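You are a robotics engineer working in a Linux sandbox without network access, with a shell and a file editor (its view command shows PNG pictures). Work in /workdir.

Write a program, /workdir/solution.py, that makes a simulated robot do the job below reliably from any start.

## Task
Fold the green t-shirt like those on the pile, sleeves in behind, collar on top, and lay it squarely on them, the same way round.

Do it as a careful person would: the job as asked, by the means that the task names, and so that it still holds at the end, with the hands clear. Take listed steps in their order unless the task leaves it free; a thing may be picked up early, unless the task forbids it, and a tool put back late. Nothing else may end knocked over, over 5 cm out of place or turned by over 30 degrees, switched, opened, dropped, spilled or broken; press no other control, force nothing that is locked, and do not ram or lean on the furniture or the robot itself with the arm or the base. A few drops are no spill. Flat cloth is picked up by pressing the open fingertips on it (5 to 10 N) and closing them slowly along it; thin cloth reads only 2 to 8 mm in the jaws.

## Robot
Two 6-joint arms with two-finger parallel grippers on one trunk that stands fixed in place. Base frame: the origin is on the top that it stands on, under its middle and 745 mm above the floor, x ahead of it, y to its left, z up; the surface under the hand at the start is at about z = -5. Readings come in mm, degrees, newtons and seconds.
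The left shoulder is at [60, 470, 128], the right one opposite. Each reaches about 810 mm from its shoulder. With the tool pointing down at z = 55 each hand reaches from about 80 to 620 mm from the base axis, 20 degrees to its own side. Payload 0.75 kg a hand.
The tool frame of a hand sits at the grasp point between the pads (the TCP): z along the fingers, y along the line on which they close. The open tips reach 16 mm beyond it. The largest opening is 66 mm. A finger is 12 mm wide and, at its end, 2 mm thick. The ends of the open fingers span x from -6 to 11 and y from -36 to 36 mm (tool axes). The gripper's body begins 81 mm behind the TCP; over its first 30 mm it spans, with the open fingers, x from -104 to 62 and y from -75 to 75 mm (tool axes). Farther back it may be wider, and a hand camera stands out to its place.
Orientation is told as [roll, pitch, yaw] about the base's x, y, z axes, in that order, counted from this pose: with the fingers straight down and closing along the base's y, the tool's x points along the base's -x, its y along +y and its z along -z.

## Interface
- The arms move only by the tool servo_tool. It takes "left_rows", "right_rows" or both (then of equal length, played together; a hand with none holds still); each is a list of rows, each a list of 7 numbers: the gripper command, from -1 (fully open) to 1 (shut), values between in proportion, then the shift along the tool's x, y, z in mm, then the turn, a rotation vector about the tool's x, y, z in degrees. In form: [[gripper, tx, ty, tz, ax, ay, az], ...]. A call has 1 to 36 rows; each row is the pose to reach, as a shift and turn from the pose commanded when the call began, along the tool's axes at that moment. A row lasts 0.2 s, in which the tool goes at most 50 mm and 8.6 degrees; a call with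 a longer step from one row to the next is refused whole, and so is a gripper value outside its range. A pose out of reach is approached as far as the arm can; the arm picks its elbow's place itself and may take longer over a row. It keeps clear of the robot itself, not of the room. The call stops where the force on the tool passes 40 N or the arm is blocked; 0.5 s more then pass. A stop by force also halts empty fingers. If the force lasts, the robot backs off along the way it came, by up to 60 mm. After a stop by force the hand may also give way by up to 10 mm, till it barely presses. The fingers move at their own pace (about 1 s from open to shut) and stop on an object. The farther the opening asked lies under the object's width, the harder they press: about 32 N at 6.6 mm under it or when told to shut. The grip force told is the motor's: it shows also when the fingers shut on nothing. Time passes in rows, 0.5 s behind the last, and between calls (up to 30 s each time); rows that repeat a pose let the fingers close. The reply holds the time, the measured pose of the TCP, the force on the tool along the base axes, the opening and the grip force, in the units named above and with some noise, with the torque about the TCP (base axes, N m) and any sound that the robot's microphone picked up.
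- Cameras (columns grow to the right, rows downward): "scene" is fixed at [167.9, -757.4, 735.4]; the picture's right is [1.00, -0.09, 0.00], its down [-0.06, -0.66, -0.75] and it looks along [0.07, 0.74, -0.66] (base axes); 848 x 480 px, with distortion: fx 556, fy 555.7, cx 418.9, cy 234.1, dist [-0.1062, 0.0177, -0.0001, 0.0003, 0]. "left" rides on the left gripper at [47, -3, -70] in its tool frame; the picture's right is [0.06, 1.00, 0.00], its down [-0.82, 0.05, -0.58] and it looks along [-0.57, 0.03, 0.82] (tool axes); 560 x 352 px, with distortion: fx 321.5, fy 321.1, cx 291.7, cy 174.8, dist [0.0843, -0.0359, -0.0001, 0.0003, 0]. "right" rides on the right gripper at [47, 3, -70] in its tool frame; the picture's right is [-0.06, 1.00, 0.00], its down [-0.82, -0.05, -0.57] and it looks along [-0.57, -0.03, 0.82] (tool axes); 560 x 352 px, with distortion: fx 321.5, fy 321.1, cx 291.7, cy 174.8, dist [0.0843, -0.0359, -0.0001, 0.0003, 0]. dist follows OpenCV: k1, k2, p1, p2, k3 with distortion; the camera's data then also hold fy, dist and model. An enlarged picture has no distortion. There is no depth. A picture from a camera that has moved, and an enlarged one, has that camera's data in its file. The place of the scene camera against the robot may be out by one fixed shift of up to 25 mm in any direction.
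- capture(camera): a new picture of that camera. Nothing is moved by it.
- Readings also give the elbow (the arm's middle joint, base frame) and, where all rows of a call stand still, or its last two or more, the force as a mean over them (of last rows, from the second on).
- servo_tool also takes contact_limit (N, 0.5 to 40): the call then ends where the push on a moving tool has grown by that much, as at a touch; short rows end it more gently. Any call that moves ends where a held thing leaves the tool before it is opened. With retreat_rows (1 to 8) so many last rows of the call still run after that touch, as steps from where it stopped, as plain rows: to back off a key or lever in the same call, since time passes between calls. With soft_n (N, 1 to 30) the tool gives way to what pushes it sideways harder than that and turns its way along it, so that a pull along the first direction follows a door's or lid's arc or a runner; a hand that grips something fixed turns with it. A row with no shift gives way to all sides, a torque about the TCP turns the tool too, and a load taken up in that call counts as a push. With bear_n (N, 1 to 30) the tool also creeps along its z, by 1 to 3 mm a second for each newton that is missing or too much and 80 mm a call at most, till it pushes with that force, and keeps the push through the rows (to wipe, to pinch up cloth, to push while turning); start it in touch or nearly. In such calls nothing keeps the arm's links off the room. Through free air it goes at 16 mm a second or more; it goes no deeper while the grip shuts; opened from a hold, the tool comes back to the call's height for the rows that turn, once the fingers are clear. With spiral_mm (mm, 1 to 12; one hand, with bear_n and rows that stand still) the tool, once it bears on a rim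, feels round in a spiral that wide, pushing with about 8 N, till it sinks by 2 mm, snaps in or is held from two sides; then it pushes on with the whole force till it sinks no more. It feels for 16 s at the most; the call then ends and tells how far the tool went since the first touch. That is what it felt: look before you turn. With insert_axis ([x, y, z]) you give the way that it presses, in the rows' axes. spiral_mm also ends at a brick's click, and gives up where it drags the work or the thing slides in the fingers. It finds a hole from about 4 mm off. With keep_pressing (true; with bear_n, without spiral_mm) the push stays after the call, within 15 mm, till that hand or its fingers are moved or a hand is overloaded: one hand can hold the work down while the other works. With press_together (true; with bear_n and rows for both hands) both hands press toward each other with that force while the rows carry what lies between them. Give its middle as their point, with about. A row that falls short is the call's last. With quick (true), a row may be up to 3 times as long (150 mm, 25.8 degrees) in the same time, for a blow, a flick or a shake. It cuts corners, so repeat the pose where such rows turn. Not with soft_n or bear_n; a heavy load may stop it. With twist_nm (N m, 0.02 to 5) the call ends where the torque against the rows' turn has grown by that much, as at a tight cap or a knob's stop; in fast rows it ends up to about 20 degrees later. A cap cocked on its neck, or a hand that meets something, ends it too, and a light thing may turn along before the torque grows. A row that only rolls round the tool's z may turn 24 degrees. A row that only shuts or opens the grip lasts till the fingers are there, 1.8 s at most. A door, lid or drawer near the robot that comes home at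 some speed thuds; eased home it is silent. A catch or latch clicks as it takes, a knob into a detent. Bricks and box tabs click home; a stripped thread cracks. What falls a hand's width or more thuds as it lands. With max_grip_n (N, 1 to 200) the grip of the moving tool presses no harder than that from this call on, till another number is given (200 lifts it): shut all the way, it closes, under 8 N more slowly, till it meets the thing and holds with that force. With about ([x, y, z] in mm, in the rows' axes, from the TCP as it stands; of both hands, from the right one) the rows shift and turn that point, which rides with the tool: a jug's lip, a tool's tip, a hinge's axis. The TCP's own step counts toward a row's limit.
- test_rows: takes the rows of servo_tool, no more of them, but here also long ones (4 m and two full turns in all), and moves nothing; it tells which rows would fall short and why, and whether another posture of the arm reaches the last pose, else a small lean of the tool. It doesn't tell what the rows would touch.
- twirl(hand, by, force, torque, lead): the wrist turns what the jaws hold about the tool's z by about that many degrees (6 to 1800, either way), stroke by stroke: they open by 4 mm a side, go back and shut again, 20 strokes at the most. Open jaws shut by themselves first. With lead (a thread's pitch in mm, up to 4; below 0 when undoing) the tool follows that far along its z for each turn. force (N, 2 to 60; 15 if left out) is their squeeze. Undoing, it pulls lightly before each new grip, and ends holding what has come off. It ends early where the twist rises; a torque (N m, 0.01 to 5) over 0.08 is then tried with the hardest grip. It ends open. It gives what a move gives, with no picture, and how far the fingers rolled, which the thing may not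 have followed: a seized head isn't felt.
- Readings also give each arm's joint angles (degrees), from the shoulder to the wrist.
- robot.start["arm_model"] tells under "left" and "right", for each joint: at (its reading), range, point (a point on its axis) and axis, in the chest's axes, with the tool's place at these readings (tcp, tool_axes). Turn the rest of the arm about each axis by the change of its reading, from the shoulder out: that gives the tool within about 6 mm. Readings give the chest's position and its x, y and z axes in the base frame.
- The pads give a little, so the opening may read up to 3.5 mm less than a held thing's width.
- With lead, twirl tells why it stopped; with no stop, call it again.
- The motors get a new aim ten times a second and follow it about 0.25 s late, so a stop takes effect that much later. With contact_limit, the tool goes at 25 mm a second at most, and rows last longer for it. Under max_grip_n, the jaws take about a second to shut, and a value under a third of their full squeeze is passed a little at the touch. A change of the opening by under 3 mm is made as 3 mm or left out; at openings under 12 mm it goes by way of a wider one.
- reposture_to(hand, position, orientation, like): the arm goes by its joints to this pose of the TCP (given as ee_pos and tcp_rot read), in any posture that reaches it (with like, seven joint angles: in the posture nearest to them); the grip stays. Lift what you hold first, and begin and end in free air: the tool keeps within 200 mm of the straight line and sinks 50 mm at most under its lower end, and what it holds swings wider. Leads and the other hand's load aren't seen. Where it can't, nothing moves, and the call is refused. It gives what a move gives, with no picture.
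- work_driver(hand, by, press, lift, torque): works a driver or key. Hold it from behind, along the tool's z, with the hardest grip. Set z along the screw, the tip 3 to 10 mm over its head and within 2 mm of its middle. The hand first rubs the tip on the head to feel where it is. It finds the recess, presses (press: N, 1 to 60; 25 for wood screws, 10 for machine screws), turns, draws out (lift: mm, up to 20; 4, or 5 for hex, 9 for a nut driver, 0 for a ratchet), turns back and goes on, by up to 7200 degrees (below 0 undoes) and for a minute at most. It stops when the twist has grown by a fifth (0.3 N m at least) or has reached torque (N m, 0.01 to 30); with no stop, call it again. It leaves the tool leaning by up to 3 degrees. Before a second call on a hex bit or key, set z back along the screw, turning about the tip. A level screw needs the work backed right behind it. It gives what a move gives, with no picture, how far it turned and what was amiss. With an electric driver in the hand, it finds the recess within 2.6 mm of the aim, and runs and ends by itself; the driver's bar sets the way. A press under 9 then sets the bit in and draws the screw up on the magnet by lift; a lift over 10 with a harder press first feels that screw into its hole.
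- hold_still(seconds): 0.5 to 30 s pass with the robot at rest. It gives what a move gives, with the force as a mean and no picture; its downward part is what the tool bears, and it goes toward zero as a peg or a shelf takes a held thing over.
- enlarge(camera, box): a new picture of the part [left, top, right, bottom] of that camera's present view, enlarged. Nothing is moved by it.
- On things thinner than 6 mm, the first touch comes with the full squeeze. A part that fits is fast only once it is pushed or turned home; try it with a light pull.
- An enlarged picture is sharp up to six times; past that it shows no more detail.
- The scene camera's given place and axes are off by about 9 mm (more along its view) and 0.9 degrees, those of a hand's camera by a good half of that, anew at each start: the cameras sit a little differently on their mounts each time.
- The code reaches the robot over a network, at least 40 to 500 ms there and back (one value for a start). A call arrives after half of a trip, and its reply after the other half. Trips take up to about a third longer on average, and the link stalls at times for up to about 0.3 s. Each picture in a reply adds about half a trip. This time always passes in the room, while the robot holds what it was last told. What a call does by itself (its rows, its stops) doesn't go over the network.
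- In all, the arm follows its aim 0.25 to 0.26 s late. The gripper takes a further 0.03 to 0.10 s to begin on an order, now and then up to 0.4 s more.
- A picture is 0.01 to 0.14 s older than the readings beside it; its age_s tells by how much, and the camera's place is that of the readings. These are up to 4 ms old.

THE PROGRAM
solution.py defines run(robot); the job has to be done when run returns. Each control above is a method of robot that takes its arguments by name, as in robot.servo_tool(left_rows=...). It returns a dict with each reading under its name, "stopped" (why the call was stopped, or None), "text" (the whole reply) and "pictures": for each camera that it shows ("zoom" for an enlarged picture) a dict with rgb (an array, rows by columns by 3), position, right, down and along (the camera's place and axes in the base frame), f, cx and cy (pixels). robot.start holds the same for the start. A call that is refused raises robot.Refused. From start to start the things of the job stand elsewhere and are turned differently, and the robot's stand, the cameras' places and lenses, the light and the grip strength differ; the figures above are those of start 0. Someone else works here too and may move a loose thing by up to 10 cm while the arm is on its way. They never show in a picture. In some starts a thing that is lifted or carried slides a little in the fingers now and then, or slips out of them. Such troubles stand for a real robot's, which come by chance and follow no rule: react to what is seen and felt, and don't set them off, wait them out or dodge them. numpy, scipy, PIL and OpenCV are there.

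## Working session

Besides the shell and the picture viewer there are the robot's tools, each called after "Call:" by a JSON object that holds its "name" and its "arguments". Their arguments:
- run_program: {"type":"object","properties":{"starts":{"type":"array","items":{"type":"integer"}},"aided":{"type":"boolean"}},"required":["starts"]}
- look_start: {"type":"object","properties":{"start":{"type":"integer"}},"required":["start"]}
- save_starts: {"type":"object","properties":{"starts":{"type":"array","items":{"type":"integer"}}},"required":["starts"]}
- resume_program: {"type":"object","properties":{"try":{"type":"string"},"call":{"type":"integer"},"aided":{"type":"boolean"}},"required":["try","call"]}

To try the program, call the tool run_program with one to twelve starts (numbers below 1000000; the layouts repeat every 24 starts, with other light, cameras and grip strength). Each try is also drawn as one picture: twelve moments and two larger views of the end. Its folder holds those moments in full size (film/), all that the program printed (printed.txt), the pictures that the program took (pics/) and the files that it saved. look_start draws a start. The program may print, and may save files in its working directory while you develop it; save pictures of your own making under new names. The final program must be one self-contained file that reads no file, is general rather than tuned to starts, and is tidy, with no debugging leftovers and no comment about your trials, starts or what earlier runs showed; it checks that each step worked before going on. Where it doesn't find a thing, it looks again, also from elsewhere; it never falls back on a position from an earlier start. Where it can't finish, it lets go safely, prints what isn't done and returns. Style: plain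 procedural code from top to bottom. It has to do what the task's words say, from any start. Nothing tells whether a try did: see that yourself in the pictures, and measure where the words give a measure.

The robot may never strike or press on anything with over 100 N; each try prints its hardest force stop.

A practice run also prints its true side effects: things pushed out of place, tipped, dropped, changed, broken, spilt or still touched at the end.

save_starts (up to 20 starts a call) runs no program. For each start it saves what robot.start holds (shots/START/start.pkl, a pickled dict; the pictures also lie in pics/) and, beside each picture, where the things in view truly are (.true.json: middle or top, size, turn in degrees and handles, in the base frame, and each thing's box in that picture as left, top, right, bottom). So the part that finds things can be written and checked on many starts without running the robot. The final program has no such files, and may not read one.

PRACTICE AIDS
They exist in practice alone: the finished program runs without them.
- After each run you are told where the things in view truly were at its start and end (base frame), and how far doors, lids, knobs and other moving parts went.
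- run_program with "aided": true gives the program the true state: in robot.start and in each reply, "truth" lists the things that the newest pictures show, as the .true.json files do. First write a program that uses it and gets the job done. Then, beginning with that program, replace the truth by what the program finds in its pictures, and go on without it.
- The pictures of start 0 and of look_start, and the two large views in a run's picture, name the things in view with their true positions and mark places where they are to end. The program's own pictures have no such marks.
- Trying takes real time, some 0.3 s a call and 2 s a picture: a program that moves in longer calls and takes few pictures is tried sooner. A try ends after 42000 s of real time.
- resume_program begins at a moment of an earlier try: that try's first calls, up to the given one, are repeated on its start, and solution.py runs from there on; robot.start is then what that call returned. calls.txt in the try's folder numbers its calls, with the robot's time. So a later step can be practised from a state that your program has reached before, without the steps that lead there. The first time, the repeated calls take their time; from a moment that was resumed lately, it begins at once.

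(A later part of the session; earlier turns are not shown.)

```bash
cd /workdir && wc -l src/*.py && cat src/a_head.py src/b_arm.py src/c_move.py
```

```text
   63 src/a_head.py
   99 src/b_arm.py
  110 src/c_move.py
  190 src/d_cam.py
  147 src/e_survey.py
  176 src/f_carry.py
  249 src/g_shirt.py
  192 src/h_spread.py
  108 src/i_fold.py
 1334 total
"""Spread out the crumpled green t-shirt, fold it like those on the pile and lay it on them.

Lengths are in mm and angles in degrees. Places are in the base frame.
"""
import itertools

import cv2
import numpy as np
from scipy import ndimage
from scipy.optimize import least_squares
from scipy.spatial import cKDTree
from scipy.spatial.transform import Rotation

HANDS = ("left", "right")
SIDE = {"left": 1.0, "right": -1.0}
OTHER = {"left": "right", "right": "left"}
DICE = np.random.default_rng(1)


class Trouble(Exception):
    """A step could not be done."""


# ---------------------------------------------------------------- geometry

def rot_z(angle):
    c, s = np.cos(np.radians(angle)), np.sin(np.radians(angle))
    return np.array([[c, -s, 0], [s, c, 0], [0, 0, 1.0]])


def rot_y(angle):
    c, s = np.cos(np.radians(angle)), np.sin(np.radians(angle))
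    return np.array([[c, 0, s], [0, 1.0, 0], [-s, 0, c]])


def rot_by(vector):
    return cv2.Rodrigues(np.radians(np.asarray(vector, float)))[0]


def turn_of(matrix):
    return Rotation.from_matrix(matrix).as_rotvec(degrees=True)


def norm(v):
    return np.linalg.norm(v, axis=-1)


def unit(v):
    return np.asarray(v, float) / max(norm(v), 1e-9)


def bearing(v):
    return np.degrees(np.arctan2(v[1], v[0]))


def heading(angle):
    return rot_z(angle)[:2, 0]


def wrap(angle):
    return (angle + 180) % 360 - 180


# ---------------------------------------------------------------- arm model

SHOULDER = {hand: np.array([60.0, 470.0 * SIDE[hand], 128.0]) for hand in HANDS}
UPPER_ARM, ELBOW_BEND, FOREARM, TOOL_LENGTH = 305.94, 11.31, 300.0, 199.7
JOINT_RANGE = np.array([[-168, 168], [-98, 66], [24, 168], [-165, 165], [12, 119], [-166, 166]], float)
DOWN = np.diag([-1.0, 1.0, -1.0])
TUCKED = np.array([0.0, -45.0, 120.0, 0.0, 95.0, 0.0])
OPEN, SHUT = 66.0, 0.0
# Balls (x, y, z, radius) that cover the hand, in tool axes, and the robot's mast.
HAND_BALLS = np.array([[0, 0, -150, 34], [-88, 0, -122, 36], [41, 0, -95, 24], [0, 52, -92, 32], [0, -52, -92, 32],
                       [0, 36, -50, 29], [0, -36, -50, 29], [2, 33, 0, 12], [2, -33, 0, 12]], float)
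MAST_BALLS = np.array([[0, 0, 32, 54], [-170, 0, 630, 35], [-110, 0, 675, 75]]
                      + [[4 - 164 * t, 0, 90 + 490 * t, 23] for t in np.linspace(0, 1, 24)])
# What is calibrated for each arm, and how far off each figure is likely to be.
JOINTS, LENS_TURN, LENS_SHIFT, FOOT_TURN, FOOT_SHIFT, FOCUS = (
    slice(0, 6), slice(6, 9), slice(9, 12), slice(12, 15), slice(15, 18), 18)
SPREAD = np.array([1, .2, .4, 2.5, 2, 2.2, .3, .3, .3, 5, 5, 5, .2, .2, .01, 2, 2, 2, .004])

arm = {hand: {"fix": np.zeros(len(SPREAD)), "opening": OPEN, "touch": 3.5} for hand in HANDS}
world = {"table": -5.0, "obstacles": {}}
link = {}


def reading(hand, name):
    return np.array(link["reply"][f"{hand}_{name}"], float)


def read_joints(hand):
    mirror = -SIDE[hand]
    return np.delete(reading(hand, "joint angles"), 2) * [mirror, 1, 1, mirror, 1, mirror]


def true_joints(hand):
    return read_joints(hand) + arm[hand]["fix"][JOINTS]


def chain(q):
    """Elbow, wrist, TCP and tool axes of an ideal arm, from its shoulder."""
    swing = rot_z(q[0])
    elbow = (swing @ rot_y(q[1] + ELBOW_BEND))[:, 2] * UPPER_ARM
    forearm = swing @ rot_y(q[1] + q[2])
    wrist = elbow + forearm[:, 2] * FOREARM
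    axes = forearm @ rot_z(q[3]) @ rot_y(q[4]) @ rot_z(q[5])
    return elbow, wrist, wrist + axes[:, 2] * TOOL_LENGTH, axes


def tool_pose(hand, q, fix=None):
    fix = arm[hand]["fix"] if fix is None else fix
    foot = rot_by(fix[FOOT_TURN])
    tcp, axes = chain(q)[2:]
    return SHOULDER[hand] + fix[FOOT_SHIFT] + foot @ tcp, foot @ axes


def solve(hand, tcp, axes):
    """The joint angles that put the tool at a pose, or None."""
    fix = arm[hand]["fix"]
    foot = rot_by(fix[FOOT_TURN])
    axes = foot.T @ axes
    wrist = foot.T @ (tcp - SHOULDER[hand] - fix[FOOT_SHIFT]) - axes[:, 2] * TOOL_LENGTH
    cos = (wrist @ wrist - UPPER_ARM ** 2 - FOREARM ** 2) / (2 * UPPER_ARM * FOREARM)
    if abs(cos) > 1:
        return None
    bend = np.arccos(cos)
    lift = np.arccos(wrist[2] / norm(wrist)) - np.arctan2(FOREARM * np.sin(bend), UPPER_ARM + FOREARM * cos)
    q = [bearing(wrist), np.degrees(lift) - ELBOW_BEND, np.degrees(bend) + ELBOW_BEND]
    rest = (rot_z(q[0]) @ rot_y(q[1] + q[2])).T @ axes
    q = np.array(q + [bearing(rest[:, 2]), np.degrees(np.arccos(np.clip(rest[2, 2], -1, 1))),
                      bearing([-rest[2, 0], rest[2, 1]])])
    return q if np.all((q >= JOINT_RANGE[:, 0]) & (q <= JOINT_RANGE[:, 1])) else None


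def arm_balls(hand, q):
    """Balls that cover an arm: two for its foot, six for the upper arm, seven for the forearm, then the hand."""
    elbow, wrist, tcp, axes = chain(q)
    t = np.linspace(0, 1, 7)[:, None]
    middles = np.vstack([[0, 0, -100], [-148, 0, -85], elbow * t[:-1], elbow + (wrist - elbow) * t,
                         tcp + HAND_BALLS[:, :3] @ axes.T])
    radii = np.r_[117, 76, 55, 35, 35, 35, 35, 45, 55, 45, 32, 32, 38, 38, 36, HAND_BALLS[:, 3]]
    return np.c_[middles + SHOULDER[hand], radii]


def gap(a, b):
    return (norm(a[:, None, :3] - b[None, :, :3]) - a[:, None, 3] - b[None, :, 3]).min()


def clearance(hand, q, other=None):
    """The least distance from the arm to the mast, its own foot, the room and the other arm."""
    balls = arm_balls(hand, q)
    moving = balls[4:]
    height = moving[:, 2] - world["table"]
    gaps = [gap(moving, MAST_BALLS), gap(balls[14:], balls[:6]), (height - moving[:, 3])[:-4].min()]
    if other is not None:
        gaps.append(gap(moving, arm_balls(OTHER[hand], other)))
    for distance, top in world["obstacles"].values():
        room = np.hypot(at(distance, moving), np.maximum(height - top, 0)) - moving[:, 3]
        gaps.append((room if top > 60 else room[:-4]).min())
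    return min(gaps)


# ---------------------------------------------------------------- moving

STICTION = np.array([0.25, 0.25, 0.45, 0.2, 0.1, 0.25])  # by how much each joint stops short of its aim


def sag(q):
    """By how much the joints give under the arm's weight."""
    elbow, wrist, tcp = (point[:2] @ heading(q[0]) / 500 for point in chain(q)[:3])
    return np.array([0, 0.7 * tcp, 0.8 * (tcp - elbow), 0, 0.6 * (tcp - wrist), 0])


def settle_aim(hand):
    """Give the arm an absolute aim where it stands, from which later rows count."""
    q = true_joints(hand)
    tcp, axes = chain(read_joints(hand) - sag(q))[2:]
    try:
        link["reply"] = link["robot"].reposture_to(
            hand=hand, position=(tcp + SHOULDER[hand]).tolist(), like=reading(hand, "joint angles").tolist(),
            orientation=Rotation.from_matrix(axes @ DOWN).as_euler("xyz", degrees=True).tolist())
    except link["robot"].Refused:
        log("sync refused")  #DBG
        return
    arm[hand].update(aim=(tcp, axes), q=q, lead=np.zeros(6), unsure=False)
    log_reply("sync", [hand])  #DBG


def rows_for(hand, path):
    """The rows for a path, with the aim and the joints' lead that they end with."""
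    (origin, frame), last, lead = (arm[hand][key] for key in ("aim", "q", "lead"))
    rows, turn = [], np.zeros(3)
    for q, opening in path:
        lead, last = np.clip(lead + (q - last) / 2, -STICTION, STICTION), q
        tcp, axes = chain(q - arm[hand]["fix"][JOINTS] - sag(q) + lead)[2:]
        short = turn_of(frame.T @ axes)
        turn = min((short, short - 360 * unit(short)), key=lambda choice: norm(choice - turn))
        rows.append(np.r_[1 - 2 * opening / OPEN, frame.T @ (tcp - origin), turn].tolist())
    return rows, (tcp, axes), lead


def drive(paths, **options):
    """Play rows of (joint angles, opening) for one or both hands. True if all of them were reached."""
    count = max(len(path) for path in paths.values())
    paths = {hand: path + [path[-1]] * (count - len(path)) for hand, path in paths.items()}
    first = 0
    while first < count:
        turns = np.max([norm(np.array(rows_for(hand, path[first:first + 36])[0])[:, 4:]) for hand, path in paths.items()], axis=0)
        last = first + next((i for i, turn in enumerate(turns) if turn > 175), len(turns))
        plans = {hand: rows_for(hand, path[first:last]) for hand, path in paths.items()}
        reply = link["reply"] = link["robot"].servo_tool(**{f"{hand}_rows": plans[hand][0] for hand in paths}, **options)
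        reached = not reply["stopped"] and "out of reach" not in reply["text"]
        for hand, (_, aim, lead) in plans.items():
            q, opening = paths[hand][last - 1]
            arm[hand].update(aim=aim, q=q, lead=lead, opening=opening)
            if not reached:
                arm[hand].update(aim=chain(read_joints(hand))[2:], q=true_joints(hand), unsure=True)
        log_reply("drive", list(paths))  #DBG
        if not reached:
            return False
        first = last
    return True


def joint_steps(begin, end, pace=1.0):
    """Postures from one to another, so close together that each makes a row."""
    for count in itertools.count(max(1, int(np.abs(end - begin).max() / (10 * pace)))):
        steps = np.linspace(begin, end, count + 1)
        poses = [chain(q)[2:] for q in steps]
        if all(norm(a[0] - b[0]) < 42 * pace and norm(turn_of(a[1].T @ b[1])) < 7.5 * pace
               for a, b in zip(poses, poses[1:])):
            return list(steps[1:])


def route(hand, goal):
    """Postures by which the empty hand gets to a goal without touching anything, or None."""
    begin, other = arm[hand]["q"], arm[OTHER[hand]]["q"]
    margin = min(20, clearance(hand, begin, other) - 2, clearance(hand, goal, other) - 2)
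    lowest = min(world["table"] + 120, *(tool_pose(hand, q)[0][2] - 5 for q in (begin, goal)))

    def drawn_in(q, share, scatter):
        q = np.r_[q[0], (q + (TUCKED - q) * share)[1:5], q[5]] + scatter * DICE.normal(size=6)
        return q.clip(*(JOINT_RANGE + (4, -4)).T) if scatter else q

    plain = [(0, 0), (.3, 0), (0, .3), (.3, .3), (.6, 0), (0, .6), (.6, .6), (1, .3), (.3, 1), (1, 1)]
    detours = [(*shares, 0) for shares in plain] + list(DICE.uniform(0, [0.7, 0.7, 30], (200, 3)))
    for leave, arrive, scatter in detours if clearance(hand, goal, other) > 4 else ():
        stops = [begin, drawn_in(begin, leave, scatter), drawn_in(goal, arrive, scatter), goal]
        legs = [(a, b) for a, b in zip(stops, stops[1:]) if norm(a - b) > 0]
        if all(clearance(hand, q, other) > margin and tool_pose(hand, q)[0][2] > lowest
               for a, b in legs for q in np.linspace(a, b, 2 + int(np.abs(b - a).max() / 3))):
            return [q for a, b in legs for q in joint_steps(a, b, pace=2.0) + [b]] + [goal]
    return None


def go_to(hand, goal, opening=OPEN, rest=0, make_room=True):
    """Move an empty hand through free air and let it rest for some rows. True if it got there."""
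    if arm[hand]["unsure"]:
        settle_aim(hand)
    way = route(hand, goal)
    if way is None and make_room and arm[OTHER[hand]]["opening"] > SHUT and tuck(OTHER[hand]):
        way = route(hand, goal)
    return way is not None and drive({hand: [(q, opening) for q in way + [goal] * rest]}, quick=True)


def tuck(hand):
    """Draw an arm in over its own foot, out of the other's way and view."""
    q = arm[hand]["q"]
    goal = np.r_[np.clip(q[0], -110, 110), TUCKED[1:5], q[5]]
    return norm(goal - q) < 5 or go_to(hand, goal, make_room=False)
```

```bash
cd /workdir && cat src/d_cam.py src/e_survey.py
```

```text
# ---------------------------------------------------------------- cameras

CELL, EXTENT = 2.0, 900.0
AXIS = np.arange(-EXTENT, EXTENT, CELL, dtype=np.float32)
GRID = np.stack(np.meshgrid(AXIS, AXIS, indexing="ij"), axis=-1)


def at(grid, points):
    """The values of a map of the table at some places."""
    index = np.clip(np.rint((np.asarray(points)[..., :2] + EXTENT) / CELL).astype(int), 0, len(AXIS) - 1)
    return grid[index[..., 0], index[..., 1]]


def distance_to(mask):
    return np.minimum(cv2.distanceTransform((~mask).astype(np.uint8), cv2.DIST_L2, 5), EXTENT) * CELL


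def depth_in(mask):
    """How far each cell lies inside a mask; below zero outside it."""
    return distance_to(~mask) - distance_to(mask)


def without_specks(mask, radius):
    return distance_to(distance_to(~mask) > radius) <= radius


def largest_part(mask):
    labels, count = ndimage.label(mask)
    return labels == np.bincount(labels.ravel())[1:].argmax() + 1 if count else mask


def placed(points, origin, angle):
    """Points of a flat shape that is turned by an angle and put at a place."""
    return np.asarray(points, float) @ rot_z(angle)[:2, :2].T + origin


def seen_from(points, origin, angle):
    """The reverse of placed."""
    return (np.asarray(points, float) - origin) @ rot_z(angle)[:2, :2]


def above(points, height=0.0):
    """Places on the map, raised to a height over the table."""
    points = np.asarray(points, float)[..., :2]
    z = np.broadcast_to(world["table"] + height, points.shape[:-1])
    return np.concatenate([points, z[..., None]], axis=-1)


def camera_axes(picture):
    return np.c_[picture["right"], picture["down"], picture["along"]]


def camera_pose(picture, fix=None):
    """Where the hand's camera truly was for a picture."""
    hand, q = picture["hand"], picture["joints"]
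    fix = arm[hand]["fix"] if fix is None else fix
    read_tcp, read_axes = chain(q)[2:]
    tcp, axes = tool_pose(hand, q + fix[JOINTS], fix)
    change = axes @ read_axes.T
    place = tcp + change @ (picture["position"] - SHOULDER[hand] - read_tcp) + axes @ fix[LENS_SHIFT]
    return place, change @ camera_axes(picture) @ rot_by(fix[LENS_TURN])


def project(picture, points, fix=None):
    """Pixels (column, row) at which points show; far outside the picture for those out of view."""
    fix = arm[picture["hand"]]["fix"] if fix is None else fix
    place, axes = camera_pose(picture, fix)
    local = (points - place) @ axes
    flat = local[..., :2] / np.maximum(local[..., 2:], 1.0)
    r2 = np.minimum((flat ** 2).sum(axis=-1, keepdims=True), 1.5)
    flat = flat * (1 + picture["dist"][0] * r2 + picture["dist"][1] * r2 ** 2) * (1 + fix[FOCUS])
    return flat * [picture["f"], picture["fy"]] + [picture["cx"], picture["cy"]]


def back_project(picture, pixels, height):
    """Where the rays through some pixels meet a level over the table."""
    lens = np.array([[picture["f"], 0, picture["cx"]], [0, picture["fy"], picture["cy"]], [0, 0, 1]])
    flat = cv2.undistortPoints(np.asarray(pixels, float)[None], lens, np.asarray(picture["dist"]))[:, 0]
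    place, axes = camera_pose(picture)
    rays = np.c_[flat, np.ones(len(flat))] @ axes.T
    return place + rays * (world["table"] + height - place[2]) / rays[:, 2:]


def sample(image, pixels):
    return cv2.remap(image, pixels.astype(np.float32), None, cv2.INTER_LINEAR)


def take_picture(hand):
    picture = dict(link["robot"].capture(camera=hand)["pictures"][hand], hand=hand, joints=read_joints(hand))
    picture["robot"] = np.vstack([MAST_BALLS, arm_balls(hand, true_joints(hand))[2:11],
                                  arm_balls(OTHER[hand], true_joints(OTHER[hand]))[2:]])
    log_picture(picture)  #DBG
    return picture


def find_fingers(pictures):
    """The pixels that a hand's open fingers cover: those that stay dark in its pictures."""
    light = np.percentile([picture["rgb"].mean(axis=-1) for picture in pictures], 75, axis=0)
    dark = ndimage.binary_opening(light < 0.55 * np.percentile(light, 85), iterations=2)
    labels, mask = ndimage.label(dark)[0], np.zeros(dark.shape, np.uint8)
    rows, columns = dark.shape
    for column in (3, columns - 4):
        finger = labels == np.bincount(labels[:, column], minlength=2)[1:].argmax() + 1
        outline = np.vstack([np.argwhere(finger)[:, ::-1], [column, rows]])
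        cv2.fillPoly(mask, [cv2.convexHull(outline.astype(np.int32))], 1)
    return cv2.dilate(mask, np.ones((15, 15)))


def in_view(picture):
    """The pixels of a picture that no part of the robot covers."""
    if "free" not in picture:
        covered = arm[picture["hand"]]["fingers"].copy()
        place, axes = camera_pose(picture)
        for ball in picture["robot"]:
            ray = unit(ball[:3] - place)
            if ray @ axes[:, 2] > 0.4:
                across = unit(np.cross(ray, axes[:, 1]))
                rim = np.array([ball[:3] + ball[3] * rot_by(ray * angle) @ across for angle in range(0, 360, 30)])
                cv2.fillPoly(covered, [project(picture, rim).astype(np.int32)], 1)
        picture["free"] = 1 - covered
    return picture["free"]


def on_map(picture, image, points):
    """An image that belongs to a picture as it shows at some points, and which of them are in view."""
    pixels = project(picture, points)
    return sample(image, pixels), sample(in_view(picture) * 255, pixels) == 255


def viewing_posture(hand, eye, target, roll=None):
    """A clear posture in which the camera looks at a target from a place, or from as near it as it gets."""
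    offset, mount = arm[hand]["mount"]
    home = SHOULDER[hand] + np.r_[unit((target - SHOULDER[hand])[:2]) * 300, 250]
    for share in np.linspace(0, 0.8, 9):
        place = eye + (home - eye) * share
        along = unit(target - place)
        found = []
        for turn in range(0, 360, 15):
            right = unit(np.cross(np.r_[heading(turn), 0], along))
            axes = np.c_[right, np.cross(along, right), along] @ mount.T
            q = solve(hand, place - axes @ offset, axes)
            if q is not None and q[4] > 25 and abs(q[3]) < 100 and clearance(hand, q) > 30:
                cost = norm(q - arm[hand]["q"]) if roll is None else abs(q[5] - roll)
                found.append((cost, q))
        if found:
            return min(found, key=lambda item: item[0])[1]
    return None


def look_from(hand, eye, target, roll=None):
    """A list with the picture from that place, or an empty one if the hand cannot get there."""
    q = viewing_posture(hand, eye, target, roll)
    return [take_picture(hand)] if q is not None and go_to(hand, q, rest=4) else []


def greenness(rgb):
    soft = cv2.GaussianBlur(rgb.astype(np.float32), (0, 0), 0.8) + 8
    return np.log(soft[..., 1] / np.maximum(soft[..., 0], soft[..., 2]))


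def find_eggs(picture):
    """Pixels of the three eggs of the print (orange, white, blue), or None."""
    rgb = picture["rgb"]
    green = greenness(rgb)
    if (green > 0.12).sum() < 300:
        return None
    red = cv2.GaussianBlur(rgb[..., 0].astype(np.float32), (0, 0), 0.8)
    cloth = np.percentile(red[green > 0.12], 40)
    for contrast in (1.6, 1.4, 1.9):
        light = (red > cloth * contrast + 8).astype(np.uint8)
        count, labels, stats, middles = cv2.connectedComponentsWithStats(light)
        outside = cv2.dilate(light, np.ones((3, 3))) == 0
        ovals = []
        for i in np.flatnonzero((stats[:, 4] > 60) & (stats[:, 4] < 9000)):
            blob = labels == i
            ring = (cv2.dilate(blob.astype(np.uint8), np.ones((7, 7))) > 0) & outside
            ellipse = 4 * np.pi * np.sqrt(abs(np.linalg.det(np.cov(np.argwhere(blob).T))))
            cut = blob[[0, -1]].any() or blob[:, [0, -1]].any()
            if not cut and ring.any() and (green[ring] > 0.05).mean() > 0.93 and stats[i, 4] > 0.975 * ellipse:
                colour = rgb[blob].mean(axis=0)
                ovals.append((stats[i, 4], colour[2] / colour[0], middles[i]))
        ovals = sorted(ovals, key=lambda oval: -oval[0])[:3]
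        if len(ovals) == 3 and ovals[2][0] > 0.5 * ovals[0][0]:
            eggs = np.array([oval[2] for oval in sorted(ovals, key=lambda oval: oval[1])])
            span = norm(eggs[0] - eggs[2])
            if norm(eggs[0] + eggs[2] - 2 * eggs[1]) < 0.25 * span and 1.4 < span / np.sqrt(ovals[1][0]) < 3.6:
                return eggs
    return None


# ---------------------------------------------------------------- survey and calibration

EGG_HEIGHT = 35.5  # of the print on the pile, over the table
EGGS_BELOW_MIDDLE = 63.0
PILE_SIZE = np.array([229.0, 189.0])
PILE_HEIGHT = 38.0


def wake_up(robot):
    link.update(robot=robot, reply=robot.start)
    world["obstacles"].update(walls=(distance_to(np.abs(GRID[..., 0]) > 460), 2000), things=(np.zeros(GRID.shape[:2]), 150))
    for hand in HANDS:
        picture = robot.start["pictures"][hand]
        tcp, axes = tool_pose(hand, read_joints(hand))
        arm[hand]["mount"] = axes.T @ (picture["position"] - tcp), axes.T @ camera_axes(picture)
        arm[hand].update(aim=chain(read_joints(hand))[2:], q=read_joints(hand), lead=np.zeros(6), unsure=True)
    for hand in HANDS:
        tuck(hand)


def look_around():
    """Pictures of the table all round the robot's middle."""
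    pictures = []
    for hand in HANDS:
        for swing in (-20, 10, 40, 70, 100, 130, 160):
            out = heading(-SIDE[hand] * swing)
            foot = SHOULDER[hand][:2]
            reach = 330 if 60 < swing < 120 else 470
            pictures += look_from(hand, above(foot + 260 * out, 540), above(foot + reach * out), 160)
        tuck(hand)
    return pictures


def calibrate(near):
    """Find the errors of both arms and their cameras from many views of the print on the pile."""
    views = []
    for hand in HANDS:
        toward, wanted = bearing(SHOULDER[hand] - near), len(views) + 10
        for k in range(60):
            swing, slant, distance, roll = (k * np.array([0.618, 0.414, 0.732, 0.11])) % 1
            eye = near + (260 + 220 * distance + 4 * k) * (rot_z(toward + 150 * swing - 75) @ rot_y(12 + 33 * slant))[:, 2]
            q = viewing_posture(hand, eye, near, 160 - 320 * roll)
            if q is not None:
                sight = np.c_[np.linspace(tool_pose(hand, q)[0], near, 20), np.full(20, 25)]
                if gap(sight, MAST_BALLS) > 0 and go_to(hand, q, rest=5):
                    picture = take_picture(hand)
                    views += [(picture, eggs) for eggs in [find_eggs(picture)] if eggs is not None]
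            if len(views) == wanted:
                break
        tuck(hand)
    if len(views) < 6:
        raise Trouble("the print on the pile does not show well enough")
    return fit_arms(views)


def fit_arms(views):
    size = len(SPREAD)

    def misfit(x):
        fix = dict(zip(HANDS, x[:2 * size].reshape(2, size) * SPREAD))
        errors = [project(picture, x[2 * size:].reshape(3, 3), fix[picture["hand"]]) - eggs for picture, eggs in views]
        errors = np.ravel(errors) / 0.25
        return np.r_[errors / (1 + (errors / 3) ** 2) ** 0.25, x[:2 * size]]

    eggs = np.median([back_project(picture, eggs, EGG_HEIGHT) for picture, eggs in views], axis=0)
    fit = least_squares(misfit, np.r_[np.zeros(2 * size), eggs.ravel()], max_nfev=60)
    errors = np.abs(fit.fun[:-2 * size]).reshape(len(views), -1).mean(axis=1)
    log("calib", [p["hand"][0] for p, _ in views], errors, fit.x, fit.nfev)  #DBG
    for hand, fix in zip(HANDS, fit.x[:2 * size].reshape(2, size) * SPREAD):
        arm[hand]["q"] = arm[hand]["q"] + (fix - arm[hand]["fix"])[JOINTS]
        arm[hand]["fix"] = fix
    eggs = fit.x[2 * size:].reshape(3, 3)
    world["table"] = eggs[:, 2].mean() - EGG_HEIGHT
    return eggs


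def set_pile(eggs):
    """Note where the pile lies, from the eggs of its print. Its angle is the way that the collar points."""
    angle = bearing(eggs[2] - eggs[0]) + 90
    world["pile"] = eggs[:, :2].mean(axis=0) + EGGS_BELOW_MIDDLE * heading(angle), angle
    world["obstacles"]["pile"] = distance_to(pile_cells(0)), PILE_HEIGHT + 10


def over_pile(points, margin=0):
    return np.all(np.abs(seen_from(points, *world["pile"])) < PILE_SIZE / 2 + margin, axis=-1)


def pile_cells(margin):
    return over_pile(GRID, margin)


def long_edges(cells, brown, plain, slope):
    """The table's free edge, where the floor begins, and the edge opposite: outward direction and distances."""
    change = np.dstack(np.gradient(ndimage.gaussian_filter(brown.astype(float) - plain, 1.5)))
    border = ndimage.binary_dilation(brown, iterations=3) & ndimage.binary_dilation(plain, iterations=3)
    lines = []
    for out in map(heading, np.arange(0, 360, 0.5)):
        votes = np.bincount(np.maximum(cells[border] @ out / 4, 0).astype(int), change[border] @ out)[1:]
        lines += [(votes.max(), 4.0 * votes.argmax() + 4, out)] if len(votes) else []
    _, front, out = max(lines, key=lambda line: line[0])
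    usable = ~ndimage.binary_dilation(brown, iterations=8) & np.isfinite(slope[..., 0])
    lines = []
    for back in map(heading, bearing(-out) + np.arange(-2, 2.1, 0.5)):
        band = (cells[usable] @ back / 4).astype(int)
        bands = np.arange(25, band.max())
        steps = np.array(ndimage.median(-slope[usable] @ back, band, bands))
        steps *= np.minimum(np.bincount(np.maximum(band, 0))[bands] / 100, 1) ** 2
        first = np.argmax(steps > min(0.035, 0.6 * steps.max()))
        lines.append((steps[first:first + 5].max(), 4.0 * (bands[first] + steps[first:first + 5].argmax()), back))
    return [(front, out), max(lines, key=lambda line: line[0])[1:]]


def map_table(pictures):
    """Note where the table is bare, and where walls and other things stand."""
    cells = GRID[::2, ::2]
    colours, slopes = [], []
    for hand in HANDS:
        own = [picture for picture in pictures if picture["hand"] == hand]
        arm[hand]["fingers"] = find_fingers(own)
        views = [on_map(picture, np.log(cv2.GaussianBlur(picture["rgb"].astype(np.float32), (0, 0), 2) + 5),
                        above(cells)) for picture in own]
        nearby = np.vstack([colour[shown & (norm(cells) < 330)] for colour, shown in views])
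        white = np.median(nearby[nearby.sum(axis=1) > np.percentile(nearby.sum(axis=1), 70)], axis=0)
        for colour, shown in views:
            colours.append(np.ma.array(colour - white, mask=np.dstack([~shown] * 3)))
            slope = np.dstack(np.gradient(cv2.GaussianBlur(colour.mean(axis=-1), (0, 0), 1.5)))
            slopes.append(np.ma.array(slope, mask=np.dstack([~ndimage.binary_erosion(shown, iterations=4)] * 2)))
    red, green, blue = np.ma.median(np.ma.stack(colours), axis=0).filled(np.nan).transpose(2, 0, 1)
    brown, leafy = red - blue > 0.13, green - red > 0.12
    bare = ~brown & ~leafy & (green > -0.95)
    top, walls = np.ones(GRID.shape[:2], bool), np.zeros(GRID.shape[:2], bool)
    edges = long_edges(cells, brown, bare, np.ma.stack(slopes).mean(axis=0).filled(np.nan))
    log("edges", edges, edges[0][0] + edges[1][0]); DBG["e"] = cells, brown, np.ma.stack(slopes).mean(axis=0).filled(np.nan), edges  #DBG
    for distance, out in edges:
        top &= GRID @ out < distance - 4
        if brown[(np.abs(cells @ out - distance - 70) < 50) & np.isfinite(red)].mean() < 0.6:
            walls |= GRID @ out > distance
    bare, cloth, shown = (np.kron(mask, np.ones((2, 2), bool)) for mask in (bare, leafy & (red < -0.7), np.isfinite(red)))
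    feet = (norm(GRID) < 58) | ((np.abs(GRID[..., 0]) < 166) & (np.abs(np.abs(GRID[..., 1]) - 470) < 108))
    shirt = ndimage.binary_fill_holes(largest_part(cloth & top & (norm(GRID) < 650) & ~pile_cells(20)))
    known = distance_to(shirt | feet | pile_cells(10)) < 30
    things = without_specks(top & shown & ~bare & ~known, 12)
    world["top"] = top & (shown | known) & ~feet & (distance_to(things) > 4)
    world["obstacles"].update(walls=(distance_to(walls), 2000), things=(distance_to(things), 150))
    return shirt
```

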